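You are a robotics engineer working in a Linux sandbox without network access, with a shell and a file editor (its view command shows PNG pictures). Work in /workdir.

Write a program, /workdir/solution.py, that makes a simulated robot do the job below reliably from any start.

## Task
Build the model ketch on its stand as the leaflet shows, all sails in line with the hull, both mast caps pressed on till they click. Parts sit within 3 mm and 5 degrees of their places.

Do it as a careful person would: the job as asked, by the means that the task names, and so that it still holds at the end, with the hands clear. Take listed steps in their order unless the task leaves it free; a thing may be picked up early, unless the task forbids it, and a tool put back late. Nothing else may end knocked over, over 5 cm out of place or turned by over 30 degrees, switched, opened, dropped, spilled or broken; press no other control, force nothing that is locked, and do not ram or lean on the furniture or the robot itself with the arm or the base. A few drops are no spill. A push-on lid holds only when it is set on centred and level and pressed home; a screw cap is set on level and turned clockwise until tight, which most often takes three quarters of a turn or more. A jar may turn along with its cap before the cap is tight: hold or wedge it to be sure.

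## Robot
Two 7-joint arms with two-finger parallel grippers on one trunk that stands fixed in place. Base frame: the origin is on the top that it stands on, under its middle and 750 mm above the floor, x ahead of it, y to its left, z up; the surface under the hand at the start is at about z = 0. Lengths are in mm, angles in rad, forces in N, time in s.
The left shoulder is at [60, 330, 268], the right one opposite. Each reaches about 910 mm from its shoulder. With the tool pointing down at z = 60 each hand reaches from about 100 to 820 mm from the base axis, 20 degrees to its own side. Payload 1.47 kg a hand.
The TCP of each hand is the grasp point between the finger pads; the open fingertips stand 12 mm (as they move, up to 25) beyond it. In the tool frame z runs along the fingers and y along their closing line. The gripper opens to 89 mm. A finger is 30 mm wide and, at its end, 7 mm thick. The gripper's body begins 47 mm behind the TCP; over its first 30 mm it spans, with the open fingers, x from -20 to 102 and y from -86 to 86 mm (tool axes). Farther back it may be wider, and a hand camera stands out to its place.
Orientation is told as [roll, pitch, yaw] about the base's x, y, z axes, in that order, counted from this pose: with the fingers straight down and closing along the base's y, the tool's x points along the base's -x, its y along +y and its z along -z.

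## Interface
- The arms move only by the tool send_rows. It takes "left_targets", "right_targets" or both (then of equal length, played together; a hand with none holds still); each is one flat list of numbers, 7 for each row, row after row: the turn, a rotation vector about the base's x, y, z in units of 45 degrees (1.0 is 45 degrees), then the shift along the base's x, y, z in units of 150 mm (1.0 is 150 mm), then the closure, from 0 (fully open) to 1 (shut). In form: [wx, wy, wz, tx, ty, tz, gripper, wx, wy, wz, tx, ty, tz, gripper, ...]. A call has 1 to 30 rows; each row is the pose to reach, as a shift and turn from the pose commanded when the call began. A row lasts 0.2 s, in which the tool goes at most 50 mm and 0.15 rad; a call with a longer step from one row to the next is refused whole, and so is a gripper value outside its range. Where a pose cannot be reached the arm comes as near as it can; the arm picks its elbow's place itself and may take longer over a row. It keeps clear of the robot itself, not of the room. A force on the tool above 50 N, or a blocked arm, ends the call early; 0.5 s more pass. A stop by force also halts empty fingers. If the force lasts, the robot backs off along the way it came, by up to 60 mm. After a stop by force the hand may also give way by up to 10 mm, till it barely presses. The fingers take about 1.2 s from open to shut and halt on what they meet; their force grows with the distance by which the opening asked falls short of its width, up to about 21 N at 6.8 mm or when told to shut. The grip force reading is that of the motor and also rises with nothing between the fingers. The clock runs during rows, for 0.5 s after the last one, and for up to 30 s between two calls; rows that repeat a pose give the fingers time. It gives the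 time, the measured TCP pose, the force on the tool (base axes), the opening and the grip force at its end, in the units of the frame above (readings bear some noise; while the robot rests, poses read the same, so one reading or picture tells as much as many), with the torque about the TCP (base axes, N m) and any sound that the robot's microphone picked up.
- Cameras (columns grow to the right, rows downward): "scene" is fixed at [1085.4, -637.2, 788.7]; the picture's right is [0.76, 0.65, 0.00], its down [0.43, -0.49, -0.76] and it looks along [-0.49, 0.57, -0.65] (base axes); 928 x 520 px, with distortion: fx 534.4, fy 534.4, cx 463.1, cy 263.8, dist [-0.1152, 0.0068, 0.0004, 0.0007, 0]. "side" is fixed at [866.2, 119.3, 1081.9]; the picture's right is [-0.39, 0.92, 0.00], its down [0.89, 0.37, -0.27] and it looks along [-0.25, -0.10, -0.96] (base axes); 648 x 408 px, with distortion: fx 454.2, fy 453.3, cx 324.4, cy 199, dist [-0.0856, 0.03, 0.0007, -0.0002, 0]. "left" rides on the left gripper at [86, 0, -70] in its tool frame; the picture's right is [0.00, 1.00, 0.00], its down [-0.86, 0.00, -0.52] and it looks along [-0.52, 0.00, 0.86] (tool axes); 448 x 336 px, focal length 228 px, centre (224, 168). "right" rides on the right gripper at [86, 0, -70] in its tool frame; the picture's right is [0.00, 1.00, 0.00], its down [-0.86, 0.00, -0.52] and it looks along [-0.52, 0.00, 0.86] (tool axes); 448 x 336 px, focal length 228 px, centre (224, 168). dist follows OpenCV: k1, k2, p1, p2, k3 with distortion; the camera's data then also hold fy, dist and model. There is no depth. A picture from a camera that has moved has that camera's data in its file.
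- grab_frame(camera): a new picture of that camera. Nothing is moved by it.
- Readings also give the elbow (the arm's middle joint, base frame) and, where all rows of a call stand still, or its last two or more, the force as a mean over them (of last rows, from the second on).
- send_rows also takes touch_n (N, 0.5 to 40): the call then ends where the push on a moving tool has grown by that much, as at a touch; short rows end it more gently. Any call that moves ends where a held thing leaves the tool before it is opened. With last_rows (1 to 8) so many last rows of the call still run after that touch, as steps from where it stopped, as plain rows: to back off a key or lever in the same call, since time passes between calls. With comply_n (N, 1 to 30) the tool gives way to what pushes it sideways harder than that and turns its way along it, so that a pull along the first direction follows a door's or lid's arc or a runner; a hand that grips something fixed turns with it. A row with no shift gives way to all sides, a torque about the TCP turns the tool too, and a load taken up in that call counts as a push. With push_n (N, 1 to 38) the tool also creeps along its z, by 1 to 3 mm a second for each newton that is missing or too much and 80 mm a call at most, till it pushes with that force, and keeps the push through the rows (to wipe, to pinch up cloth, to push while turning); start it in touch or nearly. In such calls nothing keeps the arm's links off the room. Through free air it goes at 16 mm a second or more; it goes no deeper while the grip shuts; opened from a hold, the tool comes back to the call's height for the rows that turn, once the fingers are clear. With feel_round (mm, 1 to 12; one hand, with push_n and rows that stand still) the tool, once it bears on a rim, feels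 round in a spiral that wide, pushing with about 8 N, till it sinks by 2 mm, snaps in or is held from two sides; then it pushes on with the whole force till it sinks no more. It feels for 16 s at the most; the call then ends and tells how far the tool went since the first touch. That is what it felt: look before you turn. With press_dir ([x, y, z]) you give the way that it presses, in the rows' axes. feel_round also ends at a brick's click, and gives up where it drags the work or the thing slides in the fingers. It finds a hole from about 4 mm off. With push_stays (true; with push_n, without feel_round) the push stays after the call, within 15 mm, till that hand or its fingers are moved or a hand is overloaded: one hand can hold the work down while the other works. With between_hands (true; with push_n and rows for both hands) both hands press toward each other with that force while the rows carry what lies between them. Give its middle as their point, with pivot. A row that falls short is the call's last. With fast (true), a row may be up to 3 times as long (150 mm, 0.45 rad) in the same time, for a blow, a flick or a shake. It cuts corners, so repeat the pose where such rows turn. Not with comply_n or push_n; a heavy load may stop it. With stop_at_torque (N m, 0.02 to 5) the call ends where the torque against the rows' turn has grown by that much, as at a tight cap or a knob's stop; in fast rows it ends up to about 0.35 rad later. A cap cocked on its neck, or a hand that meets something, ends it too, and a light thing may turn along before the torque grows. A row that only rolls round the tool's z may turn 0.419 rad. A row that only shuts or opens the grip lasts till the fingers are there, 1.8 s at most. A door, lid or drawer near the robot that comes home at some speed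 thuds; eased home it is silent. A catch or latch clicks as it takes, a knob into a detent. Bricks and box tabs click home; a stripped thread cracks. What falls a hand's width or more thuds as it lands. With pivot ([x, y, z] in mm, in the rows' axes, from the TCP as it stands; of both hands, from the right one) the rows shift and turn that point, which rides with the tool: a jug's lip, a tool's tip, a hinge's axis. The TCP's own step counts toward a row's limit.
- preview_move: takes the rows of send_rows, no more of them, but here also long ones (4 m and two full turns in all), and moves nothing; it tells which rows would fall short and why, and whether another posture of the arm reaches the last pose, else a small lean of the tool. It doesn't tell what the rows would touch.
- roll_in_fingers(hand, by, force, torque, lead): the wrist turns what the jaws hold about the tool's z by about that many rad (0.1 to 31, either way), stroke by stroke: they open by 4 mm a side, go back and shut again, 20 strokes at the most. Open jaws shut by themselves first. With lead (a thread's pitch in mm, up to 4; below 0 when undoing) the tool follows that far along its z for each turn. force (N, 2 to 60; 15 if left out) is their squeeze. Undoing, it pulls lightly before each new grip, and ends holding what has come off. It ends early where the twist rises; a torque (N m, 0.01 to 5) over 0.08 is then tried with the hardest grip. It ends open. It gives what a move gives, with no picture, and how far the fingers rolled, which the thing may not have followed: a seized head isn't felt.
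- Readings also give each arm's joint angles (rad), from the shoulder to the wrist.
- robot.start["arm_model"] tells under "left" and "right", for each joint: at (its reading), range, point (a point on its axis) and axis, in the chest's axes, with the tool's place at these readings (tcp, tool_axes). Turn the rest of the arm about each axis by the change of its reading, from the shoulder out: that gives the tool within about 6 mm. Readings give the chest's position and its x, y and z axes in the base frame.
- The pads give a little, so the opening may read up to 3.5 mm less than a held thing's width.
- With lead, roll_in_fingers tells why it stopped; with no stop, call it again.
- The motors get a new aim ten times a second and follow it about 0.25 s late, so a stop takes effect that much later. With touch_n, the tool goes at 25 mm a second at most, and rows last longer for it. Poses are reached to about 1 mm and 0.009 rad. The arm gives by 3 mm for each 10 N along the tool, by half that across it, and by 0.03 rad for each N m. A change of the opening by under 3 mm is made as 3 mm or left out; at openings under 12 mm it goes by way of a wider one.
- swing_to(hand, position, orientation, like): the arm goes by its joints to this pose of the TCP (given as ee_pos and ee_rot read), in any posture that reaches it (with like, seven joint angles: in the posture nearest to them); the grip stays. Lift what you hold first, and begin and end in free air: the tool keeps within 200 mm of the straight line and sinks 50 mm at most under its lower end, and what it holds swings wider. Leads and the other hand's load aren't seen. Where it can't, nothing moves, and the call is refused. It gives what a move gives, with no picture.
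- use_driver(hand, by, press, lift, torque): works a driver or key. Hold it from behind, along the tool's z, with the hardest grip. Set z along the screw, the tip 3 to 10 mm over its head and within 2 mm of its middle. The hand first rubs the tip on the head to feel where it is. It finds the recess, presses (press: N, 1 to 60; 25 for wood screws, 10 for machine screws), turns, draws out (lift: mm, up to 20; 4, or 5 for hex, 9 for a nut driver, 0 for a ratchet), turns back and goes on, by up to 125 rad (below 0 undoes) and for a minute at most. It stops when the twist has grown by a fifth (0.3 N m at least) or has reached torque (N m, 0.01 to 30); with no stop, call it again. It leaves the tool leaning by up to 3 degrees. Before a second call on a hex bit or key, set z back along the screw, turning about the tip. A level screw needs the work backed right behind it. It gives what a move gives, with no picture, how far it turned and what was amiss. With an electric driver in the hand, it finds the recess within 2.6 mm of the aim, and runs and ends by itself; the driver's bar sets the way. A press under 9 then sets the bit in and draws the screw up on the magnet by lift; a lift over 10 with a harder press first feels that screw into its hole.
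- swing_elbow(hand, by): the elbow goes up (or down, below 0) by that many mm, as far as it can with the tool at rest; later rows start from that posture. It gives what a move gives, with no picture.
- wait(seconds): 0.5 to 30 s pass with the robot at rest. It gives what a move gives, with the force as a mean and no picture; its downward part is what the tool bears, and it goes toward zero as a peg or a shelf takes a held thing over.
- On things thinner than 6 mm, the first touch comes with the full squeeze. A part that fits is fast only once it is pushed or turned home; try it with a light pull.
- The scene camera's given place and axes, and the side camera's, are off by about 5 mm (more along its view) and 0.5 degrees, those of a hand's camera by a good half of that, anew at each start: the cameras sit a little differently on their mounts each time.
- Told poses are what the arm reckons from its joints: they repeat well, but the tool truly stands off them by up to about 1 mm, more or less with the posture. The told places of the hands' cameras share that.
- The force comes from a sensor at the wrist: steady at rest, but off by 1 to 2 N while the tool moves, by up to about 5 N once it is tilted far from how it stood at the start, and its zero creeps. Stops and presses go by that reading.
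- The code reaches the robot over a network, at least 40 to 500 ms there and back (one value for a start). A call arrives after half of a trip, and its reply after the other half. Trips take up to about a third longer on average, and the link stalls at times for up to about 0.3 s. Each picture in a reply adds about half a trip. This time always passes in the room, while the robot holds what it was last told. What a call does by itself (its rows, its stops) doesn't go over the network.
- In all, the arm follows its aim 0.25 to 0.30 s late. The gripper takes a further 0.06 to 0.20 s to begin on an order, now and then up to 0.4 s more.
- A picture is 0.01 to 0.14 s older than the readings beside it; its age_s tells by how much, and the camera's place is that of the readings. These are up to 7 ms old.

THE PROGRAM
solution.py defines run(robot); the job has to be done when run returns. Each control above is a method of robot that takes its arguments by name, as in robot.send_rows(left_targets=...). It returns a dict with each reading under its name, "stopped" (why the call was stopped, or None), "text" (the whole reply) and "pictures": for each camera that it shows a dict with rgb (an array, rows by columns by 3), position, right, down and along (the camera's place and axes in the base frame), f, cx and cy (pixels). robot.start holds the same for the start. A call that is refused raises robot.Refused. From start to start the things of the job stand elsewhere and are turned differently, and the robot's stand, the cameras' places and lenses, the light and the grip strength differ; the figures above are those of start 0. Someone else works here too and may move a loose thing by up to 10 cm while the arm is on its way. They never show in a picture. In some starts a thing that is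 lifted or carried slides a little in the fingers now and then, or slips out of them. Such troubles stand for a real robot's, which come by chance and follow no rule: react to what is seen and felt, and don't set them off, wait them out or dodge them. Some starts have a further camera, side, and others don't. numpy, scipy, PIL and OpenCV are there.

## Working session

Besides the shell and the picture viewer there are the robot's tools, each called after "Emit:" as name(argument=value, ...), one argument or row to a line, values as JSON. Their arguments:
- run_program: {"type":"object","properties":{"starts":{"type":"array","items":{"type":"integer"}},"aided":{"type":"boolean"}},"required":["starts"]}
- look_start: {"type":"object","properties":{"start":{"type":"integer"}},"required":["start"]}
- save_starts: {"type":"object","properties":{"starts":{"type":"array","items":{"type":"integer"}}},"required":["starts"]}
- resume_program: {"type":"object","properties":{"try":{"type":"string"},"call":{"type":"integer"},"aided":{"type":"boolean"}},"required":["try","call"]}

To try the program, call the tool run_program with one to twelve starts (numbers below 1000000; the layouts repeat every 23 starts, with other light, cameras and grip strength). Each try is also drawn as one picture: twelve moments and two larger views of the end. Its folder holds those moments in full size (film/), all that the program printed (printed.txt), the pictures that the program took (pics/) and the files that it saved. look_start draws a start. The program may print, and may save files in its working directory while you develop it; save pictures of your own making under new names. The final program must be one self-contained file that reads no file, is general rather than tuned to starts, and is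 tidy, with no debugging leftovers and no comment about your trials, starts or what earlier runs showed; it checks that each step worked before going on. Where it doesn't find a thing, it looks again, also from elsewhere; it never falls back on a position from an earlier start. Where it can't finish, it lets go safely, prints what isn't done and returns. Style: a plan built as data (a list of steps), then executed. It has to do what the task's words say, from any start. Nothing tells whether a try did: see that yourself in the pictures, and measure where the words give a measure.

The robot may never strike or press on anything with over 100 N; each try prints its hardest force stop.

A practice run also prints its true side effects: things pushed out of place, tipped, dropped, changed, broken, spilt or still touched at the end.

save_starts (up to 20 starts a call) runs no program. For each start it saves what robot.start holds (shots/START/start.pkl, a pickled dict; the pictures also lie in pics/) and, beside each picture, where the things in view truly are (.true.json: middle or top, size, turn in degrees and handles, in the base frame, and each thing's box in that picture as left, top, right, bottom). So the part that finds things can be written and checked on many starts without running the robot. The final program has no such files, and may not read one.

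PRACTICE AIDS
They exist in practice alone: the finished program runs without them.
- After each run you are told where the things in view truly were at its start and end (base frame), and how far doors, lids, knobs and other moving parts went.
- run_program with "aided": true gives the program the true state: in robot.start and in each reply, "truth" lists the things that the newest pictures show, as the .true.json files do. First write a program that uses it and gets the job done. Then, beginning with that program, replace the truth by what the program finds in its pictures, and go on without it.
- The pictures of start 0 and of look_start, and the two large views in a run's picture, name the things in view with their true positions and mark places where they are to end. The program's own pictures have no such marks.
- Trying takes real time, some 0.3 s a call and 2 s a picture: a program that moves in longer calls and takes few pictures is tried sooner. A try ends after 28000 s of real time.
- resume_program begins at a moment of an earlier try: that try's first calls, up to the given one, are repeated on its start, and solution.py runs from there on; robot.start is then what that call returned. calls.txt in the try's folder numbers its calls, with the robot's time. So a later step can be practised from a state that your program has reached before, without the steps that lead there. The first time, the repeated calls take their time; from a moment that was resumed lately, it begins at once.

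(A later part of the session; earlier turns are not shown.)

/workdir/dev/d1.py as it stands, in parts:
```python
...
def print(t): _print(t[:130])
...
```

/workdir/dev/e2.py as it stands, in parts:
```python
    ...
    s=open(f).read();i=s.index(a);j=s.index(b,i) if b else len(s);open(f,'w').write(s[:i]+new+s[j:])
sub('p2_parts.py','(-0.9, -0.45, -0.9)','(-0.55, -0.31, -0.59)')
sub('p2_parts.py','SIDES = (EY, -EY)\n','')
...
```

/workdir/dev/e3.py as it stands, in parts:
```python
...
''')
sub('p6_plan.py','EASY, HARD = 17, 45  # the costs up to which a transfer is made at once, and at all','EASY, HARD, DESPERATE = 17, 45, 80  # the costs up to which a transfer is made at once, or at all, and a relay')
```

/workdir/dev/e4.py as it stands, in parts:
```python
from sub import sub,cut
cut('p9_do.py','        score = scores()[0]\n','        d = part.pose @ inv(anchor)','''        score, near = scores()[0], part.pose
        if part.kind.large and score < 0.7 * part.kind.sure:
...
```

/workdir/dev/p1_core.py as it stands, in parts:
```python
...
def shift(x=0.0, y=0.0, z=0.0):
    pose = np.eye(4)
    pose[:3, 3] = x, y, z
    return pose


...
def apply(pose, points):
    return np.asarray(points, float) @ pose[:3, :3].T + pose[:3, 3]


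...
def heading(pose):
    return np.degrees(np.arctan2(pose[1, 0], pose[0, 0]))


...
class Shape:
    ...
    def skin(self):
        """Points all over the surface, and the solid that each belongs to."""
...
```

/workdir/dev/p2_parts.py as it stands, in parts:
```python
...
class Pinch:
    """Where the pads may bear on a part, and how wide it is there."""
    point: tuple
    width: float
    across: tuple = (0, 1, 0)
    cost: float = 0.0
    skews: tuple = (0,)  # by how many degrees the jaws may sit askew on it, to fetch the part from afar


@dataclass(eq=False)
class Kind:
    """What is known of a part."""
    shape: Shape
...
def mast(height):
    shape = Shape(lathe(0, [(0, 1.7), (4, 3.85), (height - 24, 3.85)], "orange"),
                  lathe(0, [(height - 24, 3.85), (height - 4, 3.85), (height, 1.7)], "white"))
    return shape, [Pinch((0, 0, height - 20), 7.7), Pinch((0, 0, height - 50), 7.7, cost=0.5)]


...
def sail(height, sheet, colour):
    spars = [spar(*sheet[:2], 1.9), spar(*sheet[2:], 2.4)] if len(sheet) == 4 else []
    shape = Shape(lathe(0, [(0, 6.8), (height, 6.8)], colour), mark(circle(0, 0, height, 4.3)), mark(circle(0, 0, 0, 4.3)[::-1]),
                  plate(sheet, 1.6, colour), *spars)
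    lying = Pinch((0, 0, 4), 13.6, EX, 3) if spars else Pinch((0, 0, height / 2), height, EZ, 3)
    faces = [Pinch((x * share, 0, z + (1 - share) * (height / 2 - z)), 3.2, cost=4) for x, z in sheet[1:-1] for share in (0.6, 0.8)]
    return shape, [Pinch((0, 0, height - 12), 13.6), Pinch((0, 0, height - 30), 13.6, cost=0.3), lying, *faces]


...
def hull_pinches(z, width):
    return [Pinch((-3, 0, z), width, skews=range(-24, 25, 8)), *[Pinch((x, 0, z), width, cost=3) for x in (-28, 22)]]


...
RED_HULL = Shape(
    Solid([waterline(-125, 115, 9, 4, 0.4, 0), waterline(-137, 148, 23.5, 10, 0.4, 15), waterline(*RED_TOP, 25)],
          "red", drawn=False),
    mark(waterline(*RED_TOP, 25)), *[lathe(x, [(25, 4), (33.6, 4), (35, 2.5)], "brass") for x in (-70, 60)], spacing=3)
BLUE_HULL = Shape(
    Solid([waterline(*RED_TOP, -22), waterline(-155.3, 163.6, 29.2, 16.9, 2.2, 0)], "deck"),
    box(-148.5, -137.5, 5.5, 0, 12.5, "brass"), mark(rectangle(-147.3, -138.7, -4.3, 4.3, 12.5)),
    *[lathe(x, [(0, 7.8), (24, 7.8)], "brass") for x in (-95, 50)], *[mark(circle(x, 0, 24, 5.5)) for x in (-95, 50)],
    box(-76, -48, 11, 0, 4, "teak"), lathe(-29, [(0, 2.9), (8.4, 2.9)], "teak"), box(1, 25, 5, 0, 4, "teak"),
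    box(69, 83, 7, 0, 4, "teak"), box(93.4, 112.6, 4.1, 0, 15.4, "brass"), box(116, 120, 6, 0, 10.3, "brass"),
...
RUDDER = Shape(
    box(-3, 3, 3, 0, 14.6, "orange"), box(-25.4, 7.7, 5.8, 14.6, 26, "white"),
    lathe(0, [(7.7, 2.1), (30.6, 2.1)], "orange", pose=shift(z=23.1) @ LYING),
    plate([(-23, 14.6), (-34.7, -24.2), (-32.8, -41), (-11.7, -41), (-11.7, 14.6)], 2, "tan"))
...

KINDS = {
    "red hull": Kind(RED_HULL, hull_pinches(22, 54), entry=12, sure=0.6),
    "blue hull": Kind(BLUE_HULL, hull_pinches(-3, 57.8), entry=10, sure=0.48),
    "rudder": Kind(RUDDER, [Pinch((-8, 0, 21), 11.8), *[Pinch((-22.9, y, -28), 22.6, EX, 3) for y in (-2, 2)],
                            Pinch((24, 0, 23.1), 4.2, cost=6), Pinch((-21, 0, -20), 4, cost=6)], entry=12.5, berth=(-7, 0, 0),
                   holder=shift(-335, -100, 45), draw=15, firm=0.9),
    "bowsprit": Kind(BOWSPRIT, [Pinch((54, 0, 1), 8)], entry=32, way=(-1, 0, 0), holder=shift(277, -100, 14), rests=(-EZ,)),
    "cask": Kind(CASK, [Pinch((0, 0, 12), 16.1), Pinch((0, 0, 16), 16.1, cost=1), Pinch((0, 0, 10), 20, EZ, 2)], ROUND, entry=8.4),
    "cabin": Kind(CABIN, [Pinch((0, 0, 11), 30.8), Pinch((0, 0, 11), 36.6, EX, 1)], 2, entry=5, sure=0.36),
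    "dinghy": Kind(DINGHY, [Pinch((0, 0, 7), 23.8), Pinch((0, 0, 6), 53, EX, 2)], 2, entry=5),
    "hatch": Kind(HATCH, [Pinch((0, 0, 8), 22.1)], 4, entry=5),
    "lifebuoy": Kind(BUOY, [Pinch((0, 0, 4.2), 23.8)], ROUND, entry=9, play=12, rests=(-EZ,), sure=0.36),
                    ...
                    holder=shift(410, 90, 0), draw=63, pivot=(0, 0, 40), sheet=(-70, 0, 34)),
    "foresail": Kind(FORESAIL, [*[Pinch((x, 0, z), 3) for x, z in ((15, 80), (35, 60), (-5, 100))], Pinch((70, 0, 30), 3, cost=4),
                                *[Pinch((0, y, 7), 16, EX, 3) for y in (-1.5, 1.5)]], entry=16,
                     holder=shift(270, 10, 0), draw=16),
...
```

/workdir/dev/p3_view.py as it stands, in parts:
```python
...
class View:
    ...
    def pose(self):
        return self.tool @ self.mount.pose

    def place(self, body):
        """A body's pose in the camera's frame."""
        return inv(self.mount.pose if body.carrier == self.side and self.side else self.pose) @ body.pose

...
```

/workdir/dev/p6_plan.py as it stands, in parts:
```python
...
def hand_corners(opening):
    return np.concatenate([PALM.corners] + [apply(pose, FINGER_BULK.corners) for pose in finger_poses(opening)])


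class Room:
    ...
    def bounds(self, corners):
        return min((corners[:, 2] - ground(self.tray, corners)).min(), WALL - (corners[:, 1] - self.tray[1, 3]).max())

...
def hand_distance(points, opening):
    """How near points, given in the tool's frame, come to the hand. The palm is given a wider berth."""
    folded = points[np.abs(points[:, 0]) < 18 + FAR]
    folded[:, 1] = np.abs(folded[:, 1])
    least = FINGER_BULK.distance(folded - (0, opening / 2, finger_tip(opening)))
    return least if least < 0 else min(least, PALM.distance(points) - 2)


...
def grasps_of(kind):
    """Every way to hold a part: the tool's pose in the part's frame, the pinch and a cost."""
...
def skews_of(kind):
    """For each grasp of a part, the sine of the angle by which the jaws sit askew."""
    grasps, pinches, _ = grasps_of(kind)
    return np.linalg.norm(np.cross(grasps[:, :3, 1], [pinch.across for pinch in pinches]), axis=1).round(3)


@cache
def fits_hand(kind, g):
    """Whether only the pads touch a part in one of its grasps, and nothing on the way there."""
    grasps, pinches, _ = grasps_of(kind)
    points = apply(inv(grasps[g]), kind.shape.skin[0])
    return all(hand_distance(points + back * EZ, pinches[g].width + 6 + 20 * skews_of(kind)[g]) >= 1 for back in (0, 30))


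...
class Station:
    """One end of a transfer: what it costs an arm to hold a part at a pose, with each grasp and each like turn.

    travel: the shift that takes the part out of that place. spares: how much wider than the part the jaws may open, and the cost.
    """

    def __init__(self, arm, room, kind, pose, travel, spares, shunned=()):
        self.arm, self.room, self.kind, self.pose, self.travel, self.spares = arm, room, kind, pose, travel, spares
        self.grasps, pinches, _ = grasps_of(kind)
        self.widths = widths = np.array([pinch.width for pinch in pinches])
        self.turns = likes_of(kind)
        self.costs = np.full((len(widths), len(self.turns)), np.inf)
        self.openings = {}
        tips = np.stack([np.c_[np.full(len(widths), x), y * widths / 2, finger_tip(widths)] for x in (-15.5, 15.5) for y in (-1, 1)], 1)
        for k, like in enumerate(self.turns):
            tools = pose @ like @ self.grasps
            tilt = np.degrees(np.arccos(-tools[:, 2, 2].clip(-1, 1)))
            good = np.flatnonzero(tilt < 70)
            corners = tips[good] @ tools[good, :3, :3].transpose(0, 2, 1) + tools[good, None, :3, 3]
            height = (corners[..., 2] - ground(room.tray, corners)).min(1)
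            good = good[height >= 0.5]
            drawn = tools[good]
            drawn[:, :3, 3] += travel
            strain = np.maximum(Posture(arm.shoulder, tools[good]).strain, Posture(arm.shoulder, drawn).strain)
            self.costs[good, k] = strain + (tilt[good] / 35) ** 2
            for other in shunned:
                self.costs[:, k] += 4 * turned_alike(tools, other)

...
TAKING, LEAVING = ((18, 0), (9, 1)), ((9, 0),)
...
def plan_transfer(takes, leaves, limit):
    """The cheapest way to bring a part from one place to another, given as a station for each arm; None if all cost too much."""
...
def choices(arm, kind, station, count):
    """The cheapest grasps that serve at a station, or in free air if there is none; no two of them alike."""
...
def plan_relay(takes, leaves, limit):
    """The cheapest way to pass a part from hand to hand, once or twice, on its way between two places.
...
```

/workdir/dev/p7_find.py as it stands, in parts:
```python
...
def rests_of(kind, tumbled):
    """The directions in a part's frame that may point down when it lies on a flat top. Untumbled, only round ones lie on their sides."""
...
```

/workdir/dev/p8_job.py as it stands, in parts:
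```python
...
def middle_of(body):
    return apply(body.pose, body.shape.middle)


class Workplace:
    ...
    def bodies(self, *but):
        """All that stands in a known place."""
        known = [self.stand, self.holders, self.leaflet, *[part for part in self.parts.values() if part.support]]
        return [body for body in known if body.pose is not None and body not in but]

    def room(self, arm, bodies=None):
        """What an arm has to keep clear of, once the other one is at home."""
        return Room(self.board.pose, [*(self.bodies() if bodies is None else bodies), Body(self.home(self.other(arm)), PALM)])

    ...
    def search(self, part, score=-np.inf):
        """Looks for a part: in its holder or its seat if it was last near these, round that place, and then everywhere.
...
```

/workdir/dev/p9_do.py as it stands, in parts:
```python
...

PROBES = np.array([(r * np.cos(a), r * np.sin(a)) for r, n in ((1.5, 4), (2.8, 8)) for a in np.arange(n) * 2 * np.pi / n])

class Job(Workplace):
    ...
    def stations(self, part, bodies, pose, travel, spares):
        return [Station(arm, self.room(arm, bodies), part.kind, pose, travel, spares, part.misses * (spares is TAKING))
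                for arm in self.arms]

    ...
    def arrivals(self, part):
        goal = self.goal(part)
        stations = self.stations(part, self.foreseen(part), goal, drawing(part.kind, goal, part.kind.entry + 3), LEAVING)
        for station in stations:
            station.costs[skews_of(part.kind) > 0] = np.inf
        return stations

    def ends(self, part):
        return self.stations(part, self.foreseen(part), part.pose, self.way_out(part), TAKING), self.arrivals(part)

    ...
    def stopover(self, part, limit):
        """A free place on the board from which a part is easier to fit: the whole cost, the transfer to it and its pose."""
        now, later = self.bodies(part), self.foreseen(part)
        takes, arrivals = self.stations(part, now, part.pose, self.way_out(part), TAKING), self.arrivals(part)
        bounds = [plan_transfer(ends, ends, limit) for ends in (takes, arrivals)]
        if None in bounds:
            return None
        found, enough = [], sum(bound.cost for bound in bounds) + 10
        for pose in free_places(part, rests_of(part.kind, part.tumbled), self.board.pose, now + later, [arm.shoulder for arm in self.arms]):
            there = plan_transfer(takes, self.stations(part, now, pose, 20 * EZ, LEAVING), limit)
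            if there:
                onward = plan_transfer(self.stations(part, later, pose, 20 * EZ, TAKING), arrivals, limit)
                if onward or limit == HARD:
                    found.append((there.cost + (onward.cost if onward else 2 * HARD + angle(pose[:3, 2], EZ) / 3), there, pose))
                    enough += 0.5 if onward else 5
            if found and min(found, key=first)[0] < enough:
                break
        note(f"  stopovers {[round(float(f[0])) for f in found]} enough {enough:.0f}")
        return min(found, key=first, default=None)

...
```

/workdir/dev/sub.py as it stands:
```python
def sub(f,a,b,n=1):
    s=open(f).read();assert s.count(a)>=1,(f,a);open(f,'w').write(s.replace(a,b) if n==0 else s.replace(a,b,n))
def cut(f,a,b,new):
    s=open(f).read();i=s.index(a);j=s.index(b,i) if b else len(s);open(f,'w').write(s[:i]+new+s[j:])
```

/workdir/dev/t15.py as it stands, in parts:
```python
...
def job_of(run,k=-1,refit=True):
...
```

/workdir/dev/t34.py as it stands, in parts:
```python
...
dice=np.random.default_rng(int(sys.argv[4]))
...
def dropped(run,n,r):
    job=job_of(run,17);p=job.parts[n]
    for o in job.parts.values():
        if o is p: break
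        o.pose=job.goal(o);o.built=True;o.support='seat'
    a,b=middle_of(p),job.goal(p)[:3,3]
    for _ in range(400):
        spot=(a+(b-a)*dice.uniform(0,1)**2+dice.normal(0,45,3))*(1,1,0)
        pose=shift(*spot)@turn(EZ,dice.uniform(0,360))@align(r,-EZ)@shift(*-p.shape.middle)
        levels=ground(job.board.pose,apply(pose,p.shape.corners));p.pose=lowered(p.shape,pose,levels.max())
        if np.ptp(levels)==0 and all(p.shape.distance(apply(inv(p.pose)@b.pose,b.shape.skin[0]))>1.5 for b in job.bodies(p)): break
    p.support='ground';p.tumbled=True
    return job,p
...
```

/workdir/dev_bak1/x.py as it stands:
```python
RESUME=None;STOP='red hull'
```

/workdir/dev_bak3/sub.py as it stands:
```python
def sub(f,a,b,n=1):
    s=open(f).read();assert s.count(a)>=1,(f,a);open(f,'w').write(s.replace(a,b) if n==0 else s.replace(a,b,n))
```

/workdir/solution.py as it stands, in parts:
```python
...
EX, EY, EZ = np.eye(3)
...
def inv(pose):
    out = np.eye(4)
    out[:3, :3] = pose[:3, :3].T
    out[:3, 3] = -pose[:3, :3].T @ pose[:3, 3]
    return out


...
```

```bash
cd /workdir/dev; python - <<'E'
from sub import sub
sub('p2_parts.py','Pinch((0, 0, height - 50), 7.7, cost=0.5)]','Pinch((0, 0, height - 50), 7.7, cost=0.5), Pinch((0, 0, 0.35 * height), 7.7, cost=6)]')
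sub('t34.py','job_of(run,17)','job_of(run,19)')
E
cat > t38.py <<'E'
"diagnose missing takes"
from t34 import *
runs=sys.argv[1].split(',')
for n in sys.argv[2].split(','):
  for r in rests_of(KINDS[n],True):
    for rep in range(int(sys.argv[3])):
        job,p=dropped(runs[dice.integers(len(runs))],n,r);takes,arr=job.ends(p);g,pi,c=grasps_of(p.kind)
        C=[choices(s.arm,p.kind,s,8) for s in takes];R=plan_relay(takes,arr,80)
        if R: continue
        print(n,r.round(1),middle_of(p).round(),'hd %.0f'%heading(p.pose),'takes',[[round(t.cost) for t in x] for x in C],'arr',[len(choices(s.arm,p.kind,s,25)) for s in arr])
        if not any(C):
          for s in job.ends(p)[0]:
            T=c+s.costs.min(1);idx=[i for i in np.argsort(T)[:400] if T[i]<45 and fits_hand(p.kind,i)]
            out=[]
            for i in idx[:40:8]:
                tool=p.pose@s.turns[s.costs[i].argmin()]@g[i];w=pi[i].width
                cl={b.name:min(hand_distance(apply(inv(tool@shift(z=-k))@b.pose,b.shape.skin[0]),w+9) for k in (0,30)) for b in job.bodies(p)};m=min(cl,key=cl.get)
                out.append('%.0f p%d %s %.1f gr %.1f'%(T[i],[id(x) for x in p.kind.pinches].index(id(pi[i])),m,cl[m],s.room.bounds(apply(tool,hand_corners(w)))))
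            print('    ',s.arm.side,len(idx),out)
E
R=030_start1,030_start4,030_start5,030_start7,030_start10,030_start14
(timeout 560 python t38.py $R 'rudder,small sail,short mast' 5 1 > /tmp/a.txt 2>&1 &) ; timeout 560 python t38.py $R 'topsail,foresail' 5 1 > /tmp/b.txt 2>&1; sleep 20; cat /tmp/a.txt /tmp/b.txt | cut -c1-230
```

```text
topsail [-0.1  1.  -0. ] [648.  53.  15.] hd -85 takes [[], []] arr [24, 25]
     left 250 ['6 p2 blue hull -22.4 gr 0.7', '7 p2 blue hull -21.0 gr 2.2', '7 p2 blue hull -20.7 gr 2.1', '7 p2 blue hull -23.9 gr 1.4', '8 p2 blue hull -21.3 gr 1.9']
     right 242 ['6 p2 blue hull -22.2 gr 0.6', '7 p2 blue hull -25.2 gr 0.8', '7 p2 blue hull -20.3 gr 2.8', '8 p2 blue hull -21.0 gr 2.2', '8 p2 blue hull -26.7 gr 1.1']
topsail [-0.1  1.  -0. ] [427. 273.  15.] hd 18 takes [[], []] arr [25, 25]
     left 156 ['6 p2 foresail -14.5 gr 0.6', '7 p2 foresail -17.5 gr 2.8', '8 p2 foresail -14.6 gr 1.1', '9 p2 foresail -17.3 gr 2.8', '9 p2 foresail -13.1 gr 1.7']
     right 118 ['8 p2 foresail -3.5 gr 0.6', '9 p2 foresail -5.8 gr 0.9', '10 p2 foresail -12.8 gr 1.8', '12 p2 foresail -3.4 gr 0.6', '12 p2 foresail -6.1 gr 1.6']
topsail [-0.1  1.  -0. ] [445. 138.  15.] hd -46 takes [[], []] arr [25, 25]
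     left 129 ['6 p2 bowsprit -9.7 gr 0.6', '7 p2 bowsprit -9.0 gr 2.8', '8 p2 blue hull -19.4 gr 0.6', '8 p2 blue hull -25.7 gr 0.8', '9 p2 bowsprit -8.8 gr 3.5']
     right 336 ['6 p2 bowsprit -9.0 gr 0.7', '7 p2 bowsprit -10.1 gr 1.6', '7 p2 bowsprit -10.4 gr 0.9', '7 p2 bowsprit -11.1 gr 2.9', '7 p2 bowsprit -11.1 gr 2.6']
topsail [-0.1  1.  -0. ] [455.  13.  15.] hd 156 takes [[], []] arr [25, 25]
     left 110 ['6 p2 bowsprit -11.0 gr 0.7', '7 p2 bowsprit -11.0 gr 1.8', '8 p2 bowsprit -12.5 gr 0.6', '8 p2 bowsprit -10.6 gr 0.8', '9 p2 bowsprit -14.7 gr 3.5']
     right 336 ['6 p2 bowsprit -11.0 gr 0.7', '7 p2 bowsprit -12.7 gr 1.6', '7 p2 bowsprit -8.6 gr 1.4', '7 p2 bowsprit -9.4 gr 0.8', '7 p2 bowsprit -13.4 gr 3.2']
topsail [-0.1 -1.   0. ] [410.  39.  15.] hd 73 takes [[], []] arr [25, 25]
     left 336 ['6 p2 foresail -10.8 gr 0.7', '7 p2 blue hull -4.2 gr 0.9', '7 p2 blue hull -5.8 gr 0.9', '7 p2 foresail -12.2 gr 1.0', '8 p2 foresail -13.3 gr 2.6']
     right 174 ['6 p2 foresail -10.3 gr 0.6', '7 p2 foresail -11.0 gr 1.0', '8 p2 foresail -19.2 gr 1.8', '8 p2 foresail -8.7 gr 2.5', '9 p2 bowsprit -17.7 gr 2.1']
topsail [-0.1 -1.   0. ] [519. 208.  15.] hd -72 takes [[], []] arr [25, 25]
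     left 336 ['6 p2 foresail -17.7 gr 0.6', '7 p2 foresail -17.5 gr 1.4', '7 p2 foresail -17.6 gr 2.2', '7 p2 foresail -18.0 gr 0.8', '8 p2 foresail -17.2 gr 0.8']
     right 240 ['6 p2 foresail -17.7 gr 0.6', '7 p2 foresail -17.7 gr 0.7', '7 p2 foresail -17.8 gr 1.0', '8 p2 foresail -17.9 gr 3.1', '8 p2 foresail -18.0 gr 1.1']
topsail [-0.1 -1.   0. ] [367. 246.  15.] hd 43 takes [[], []] arr [25, 25]
     left 310 ['6 p2 holders -4.9 gr 0.6', '7 p2 holders -2.8 gr 1.4', '8 p2 holders -3.4 gr 0.8', '8 p2 holders -2.8 gr 0.8', '8 p2 holders -2.9 gr 1.0']
     right 124 ['6 p2 holders -4.6 gr 0.7', '7 p2 holders -4.8 gr 2.6', '8 p2 holders -4.9 gr 1.0', '9 p2 holders -4.9 gr 0.9', '10 p2 holders -4.8 gr 0.6']
foresail [ 0. -1. -0.] [465.  81.  13.] hd 145 takes [[], []] arr [25, 25]
     left 6 ['11 p5 blue hull -15.2 gr 0.7']
     right 3 ['11 p5 blue hull -15.2 gr 0.7']
foresail [-0.  1. -0.] [454.  87.  13.] hd 77 takes [[], []] arr [25, 25]
     left 6 ['11 p4 mizzen cap -3.3 gr 0.7']
     right 6 ['11 p4 mizzen cap -3.3 gr 0.7']
foresail [-0.  1. -0.] [687. 124.  13.] hd -60 takes [[], []] arr [25, 11]
     left 6 ['11 p4 bowsprit -12.3 gr 0.7']
     right 3 ['13 p4 bowsprit -12.3 gr 0.7']
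```

```bash
cd /workdir; cat > dev/stats3.py <<'E'
import re,glob,sys
tot=0
for f in sorted(sum((glob.glob('/workdir/runs/%s_*/log.txt'%r) for r in sys.argv[1].split(',')),[])):
    n=0;ev=[];t0=0
    for l in open(f):
        t=re.search(r' t(\d+) ',l)
        if not t: continue
        t=int(t[1])
        if 'gripped' in l: n+=1;t0=t
        m=re.search(r'SETBACK the (.*) slipped out',l)
        if m: ev.append('%s#%d+%ds'%(m[1],n,t-t0))
        if 'SLID' in l: ev.append('s#%d'%n)
    tot+=n;print(f.split('/')[-2],n,' '.join(ev))
print(tot)
E
python dev/stats3.py 026,027,028,029,030
```

```text
026_start0 7 cabin#2+15s s#4 s#5
026_start12 5 
026_start19 4 red hull#2+3s
026_start3 5 
026_start6 9 
026_start8 7 
027_start0 15 s#2 s#15 long mast#15+135s
027_start12 10 s#3 s#7 s#8 cabin#10+6s
027_start19 4 blue hull#2+5s
027_start3 12 s#6 s#6 cask#7+7s s#8
027_start6 10 s#2
027_start8 10 s#9 s#10
028_start0 21 s#8
028_start12 10 s#3 cabin#10+9s
028_start3 17 s#3
028_start6 19 
028_start8 18 s#2
029_start0 19 
029_start11 20 
029_start2 18 
029_start3 17 s#9
029_start6 20 
029_start8 7 s#1 s#4
030_start1 21 s#3 blue hull#4+3s blue hull#5+6s
030_start10 3 
030_start14 18 
030_start4 4 
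030_start5 9 s#7 red hull#7+90s red hull#9+13s
030_start7 8 dinghy#1+13s
347
```

```bash
cd /workdir/dev; R=030_start1,030_start4,030_start5,030_start7,030_start10,030_start14
(timeout 570 python t34.py $R 'hatch,dinghy,cabin,lifebuoy' 4 1 > /tmp/a.txt 2>&1 &) ; timeout 570 python t34.py $R 'red hull,blue hull,short mast,long mast,cask' 3 1 > /tmp/b.txt 2>&1; cat /tmp/a.txt /tmp/b.txt
```

```text
hatch [-0. -0. -1.] d12(3s) | d5(1s) | d4(2s) | d4(2s)
hatch [0. 0. 1.] 9>180 6>180 6>180 FAIL@26,285(58s) | 10>180 6>180 6>180 FAIL@67,99(59s) | FAIL@36,144(13s) | 8>180 6>180 6>180 FAIL@198,63(74s)
red hull [-0.  0. -1.] 11>0 11>0 11>0 FAIL@158,-245(21s) | d0(0s) | d0(0s)
red hull [-0.  -0.7 -0.7] FAIL@309,-294(3s) | FAIL@173,-221(3s) | FAIL@89,-115(3s)
red hull [-0.   0.7 -0.7] FAIL@141,-184(3s) | FAIL@165,-101(3s) | FAIL@151,-163(3s)
red hull [0.  0.4 0.9] FAIL@175,-203(3s) | FAIL@35,-176(3s) | FAIL@289,-121(3s)
red hull [-0.  -0.4  0.9] FAIL@136,-102(3s) | FAIL@183,-209(3s) | FAIL@165,-134(3s)
blue hull [ 0.  0. -1.] d0(0s) | d0(0s) | d0(0s)
blue hull [-0.   1.  -0.1] FAIL@85,107(7s) | FAIL@137,153(4s) | FAIL@84,198(4s)
blue hull [-0.  -1.  -0.1] FAIL@165,241(4s) | FAIL@183,256(4s) | FAIL@114,-18(4s)
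blue hull [0.  0.7 0.7] FAIL@73,126(4s) | FAIL@179,142(4s) | FAIL@111,151(4s)
blue hull [-0.  -0.7  0.7] FAIL@262,159(4s) | FAIL@131,177(4s) | FAIL@132,169(4s)
short mast [ 1.  -0.2  0. ] FAIL@59,-288(8s) | FAIL@0,-338(8s) | FAIL@15,-224(9s)
long mast [-0.9 -0.5 -0. ] FAIL@31,211(11s) | FAIL@25,368(9s) | FAIL@76,77(10s)
```

```bash
cd /workdir/dev; cat > e5.py <<'E'
from sub import sub,cut
sub('p2_parts.py','''    skews: tuple = (0,)  # by how many degrees the jaws may sit askew on it, to fetch the part from afar
''','''    skews: tuple = (0,)  # by how many degrees the jaws may sit askew on it, to fetch the part from afar


class Makeshift(Pinch):
    """A pinch that serves only to pick up a part that has tumbled, and to turn it over."""
''')
sub('p2_parts.py','Pinch((0, 0, 0.35 * height), 7.7, cost=6)]','Makeshift((0, 0, 0.3 * height), 7.7, cost=2)]')
sub('p2_parts.py','''    lying = Pinch((0, 0, 4), 13.6, EX, 3) if spars else Pinch((0, 0, height / 2), height, EZ, 3)
    faces = [Pinch((x * share''','''    lying = Makeshift((0, 0, 4), 13.6, EX, 3) if spars else Makeshift((0, 0, height / 2), height, EZ, 3)
    faces = [Makeshift((x * share''')
cut('p2_parts.py','KINDS = {','    "bowsprit": Kind','''KINDS = {
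    "red hull": Kind(RED_HULL, [*hull_pinches(22, 54), Makeshift((-3, 0, 16), 48, cost=3), Makeshift((60, 0, 30), 8, EX, 8)],
                     entry=12, sure=0.6),
    "blue hull": Kind(BLUE_HULL, [*hull_pinches(-3, 57.8), Makeshift((-3, 0, -18), 55.4, cost=3), Makeshift((50, 0, 14), 15.6, EX, 5)],
                      entry=10, sure=0.48),
    "rudder": Kind(RUDDER, [Pinch((-8, 0, 21), 11.8), *[Makeshift((-22.9, y, -28), 22.6, EX, 3) for y in (-2, 2)],
                            Makeshift((24, 0, 23.1), 4.2, EZ, 6), Makeshift((-21, 0, -20), 4, cost=6)],
                   entry=12.5, berth=(-7, 0, 0), holder=shift(-335, -100, 45), draw=15, firm=0.9),
''')
sub('p2_parts.py','Pinch((0, 0, 6), 53, EX, 2)], 2','Pinch((0, 0, 6), 53, EX, 2), Makeshift((0, 0, 3), 23.8, cost=1)], 2')
sub('p2_parts.py','[Pinch((0, 0, 8), 22.1)], 4','[Pinch((0, 0, 8), 22.1), Makeshift((0, 0, 3), 22.1, cost=1)], 4')
sub('p2_parts.py','''Pinch((70, 0, 30), 3, cost=4),
                                *[Pinch((0, y, 7)''','''Makeshift((70, 0, 30), 3, cost=4),
                                *[Makeshift((0, y, 7)''')
sub('p6_plan.py','''@cache
def fits_hand(''','''@cache
def makeshifts_of(kind):
    return np.array([isinstance(pinch, Makeshift) for pinch in grasps_of(kind)[1]])


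@cache
def fits_hand(''')
sub('p6_plan.py','''    travel: the shift that takes the part out of that place. spares: how much wider than the part the jaws may open, and the cost.
    """

    def __init__(self, arm, room, kind, pose, travel, spares, shunned=()):
        self.arm, self.room, self.kind, self.pose, self.travel, self.spares = arm, room, kind, pose, travel, spares
''','''    travel: the shift that takes the part out of that place. spares: how much wider than the part the jaws may open, and the cost.
    """

    def __init__(self, arm, room, part, pose, travel, spares):
        kind, shunned = part.kind, part.misses if spares is TAKING else ()
        self.arm, self.room, self.kind, self.pose, self.travel, self.spares = arm, room, kind, pose, travel, spares
''')
sub('p6_plan.py','good = np.flatnonzero(tilt < 70)','good = np.flatnonzero(tilt < 93 if part.tumbled else (tilt < 70) & ~makeshifts_of(kind))')
sub('p9_do.py','''        return [Station(arm, self.room(arm, bodies), part.kind, pose, travel, spares, part.misses * (spares is TAKING))
                for arm in self.arms]''','''        return [Station(arm, self.room(arm, bodies), part, pose, travel, spares) for arm in self.arms]''')
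sub('p9_do.py','station.costs[skews_of(part.kind) > 0] = np.inf','station.costs[(skews_of(part.kind) > 0) | makeshifts_of(part.kind)] = np.inf')
sub('p9_do.py','''            there = plan_transfer(takes, self.stations(part, now, pose, 20 * EZ, LEAVING), limit)
''','''            there = plan_transfer(takes, self.stations(part, now, pose, 20 * EZ, LEAVING), limit)
            if not there and part.tumbled and not part.kind.large:
                there = plan_transfer(takes, self.stations(part, now, shift(z=HOP) @ pose, 20 * EZ, LEAVING), limit)
''')
sub('p9_do.py','PROBES = np','HOP = 7.0  # from how high a small part may be let go, if the fingers are in the way when it is turned over\nPROBES = np')
E
python e5.py; R=030_start1,030_start4,030_start5,030_start7,030_start10,030_start14
(timeout 400 python t38.py $R 'short mast,long mast' 3 1 > /tmp/a.txt 2>&1 &) ; timeout 400 python t34.py $R 'red hull,blue hull' 2 1 > /tmp/b.txt 2>&1; cat /tmp/a.txt /tmp/b.txt | cut -c1-230
```

```text
short mast [ 1.  -0.2  0. ] [ 667. -296.   15.] hd -127 takes [[], []] arr [25, 25]
     left 0 []
     right 108 ['8 p0 blue hull -15.5 gr -0.1', '8 p0 blue hull -15.6 gr -0.1', '9 p1 blue hull -7.3 gr 0.4', '9 p0 rudder -17.2 gr 0.4', '10 p2 small sail -6.2 gr 0.4']
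short mast [ 1.  -0.2  0. ] [ 533. -234.   15.] hd -8 takes [[], []] arr [25, 25]
     left 56 ['11 p2 blue hull -17.1 gr -0.1', '11 p2 blue hull -17.7 gr -0.1', '12 p1 rudder -15.9 gr -0.1', '12 p1 rudder -16.9 gr -0.1', '15 p2 blue hull -17.7 gr -0.5']
     right 116 ['8 p0 rudder 5.3 gr 0.4', '8 p0 rudder 0.3 gr 0.4', '9 p1 rudder -12.0 gr 0.4', '9 p0 small sail -2.3 gr 0.4', '10 p2 blue hull -17.2 gr 0.4']
short mast [ 1.  -0.2  0. ] [ 514. -550.    4.] hd -84 takes [[], []] arr [25, 25]
     left 0 []
     right 112 ['8 p0 stand 18.0 gr 0.4', '8 p1 stand 18.0 gr 0.4', '9 p1 stand 18.0 gr 0.4', '9 p0 stand 18.0 gr 0.4', '10 p0 stand 18.0 gr 0.4']
long mast [-0.9 -0.5 -0. ] [449.  54.  15.] hd 169 takes [[], []] arr [25, 25]
     left 304 ['4 p0 bowsprit -10.6 gr 0.3', '4 p0 bowsprit -10.9 gr 0.3', '5 p1 blue hull -16.1 gr 0.3', '6 p0 bowsprit -12.0 gr 0.3', '6 p2 blue hull -17.4 gr 0.3']
     right 278 ['4 p0 foresail -10.8 gr 0.3', '5 p1 blue hull -14.3 gr 0.3', '6 p0 bowsprit -12.0 gr 0.3', '6 p1 blue hull -16.1 gr 0.3', '6 p1 blue hull -16.4 gr 0.3']
long mast [-0.9 -0.5 -0. ] [466.  22.  15.] hd -133 takes [[], []] arr [25, 25]
     left 399 ['4 p0 foresail -12.0 gr 0.3', '5 p1 bowsprit -12.2 gr 0.3', '6 p0 foresail -12.6 gr 0.3', '6 p2 blue hull -17.2 gr 0.3', '8 p0 holders -26.2 gr -61.6']
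     right 304 ['4 p0 foresail -12.0 gr 0.3', '4 p0 foresail -12.6 gr 0.3', '5 p1 bowsprit -13.6 gr 0.3', '6 p0 bowsprit -8.2 gr 0.3', '6 p2 blue hull -16.3 gr 0.3']
long mast [-0.9 -0.5 -0. ] [613.  66.  15.] hd 89 takes [[], []] arr [25, 25]
     left 264 ['5 p1 blue hull 6.5 gr 0.3', '5 p0 stand 18.0 gr 0.3', '6 p1 blue hull -1.8 gr 0.3', '7 p1 blue hull 6.8 gr 0.3', '7 p0 blue hull -3.2 gr 0.3']
     right 172 ['6 p2 blue hull -14.1 gr 0.3', '7 p2 blue hull -9.8 gr 0.3', '8 p1 blue hull 2.2 gr 0.3', '9 p2 blue hull -14.9 gr 0.3', '10 p1 blue hull -1.8 gr 0.3']
red hull [-0.  0. -1.] R19+3+4(22s) | d0(1s)
red hull [-0.  -0.7 -0.7] 20>0 d0(4s) | 22>0 d0(8s)
red hull [-0.   0.7 -0.7] R19+3+4(18s) | 17>0 d1(3s)
red hull [0.  0.4 0.9] R15+3+3(16s) | R12+7(15s)
red hull [-0.  -0.4  0.9] R12+5+4(13s) | R11+7(15s)
blue hull [ 0.  0. -1.] d0(1s) | d1(0s)
blue hull [-0.   1.  -0.1] R5+6(22s) | R7+6(14s)
blue hull [-0.  -1.  -0.1] R5+6(16s) | R7+6(14s)
blue hull [0.  0.7 0.7] FAIL@131,248(13s) | R15+4(18s)
blue hull [-0.  -0.7  0.7] FAIL@43,151(13s) | R14+8(19s)
```

```bash
cd /workdir; wc -l dev/p*.py dev/d1.py dev/x.py; ls
```

```text
   240 dev/p1_core.py
   199 dev/p2_parts.py
   175 dev/p3_view.py
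   110 dev/p4_fit.py
   154 dev/p5_arm.py
   363 dev/p6_plan.py
   221 dev/p7_find.py
   402 dev/p8_job.py
   470 dev/p9_do.py
    66 dev/d1.py
     1 dev/x.py
  2401 total
__pycache__
all_truth.txt
dev
dev_bak1
dev_bak2
dev_bak3
pics
runs
shots
solution.py
start0
v
```

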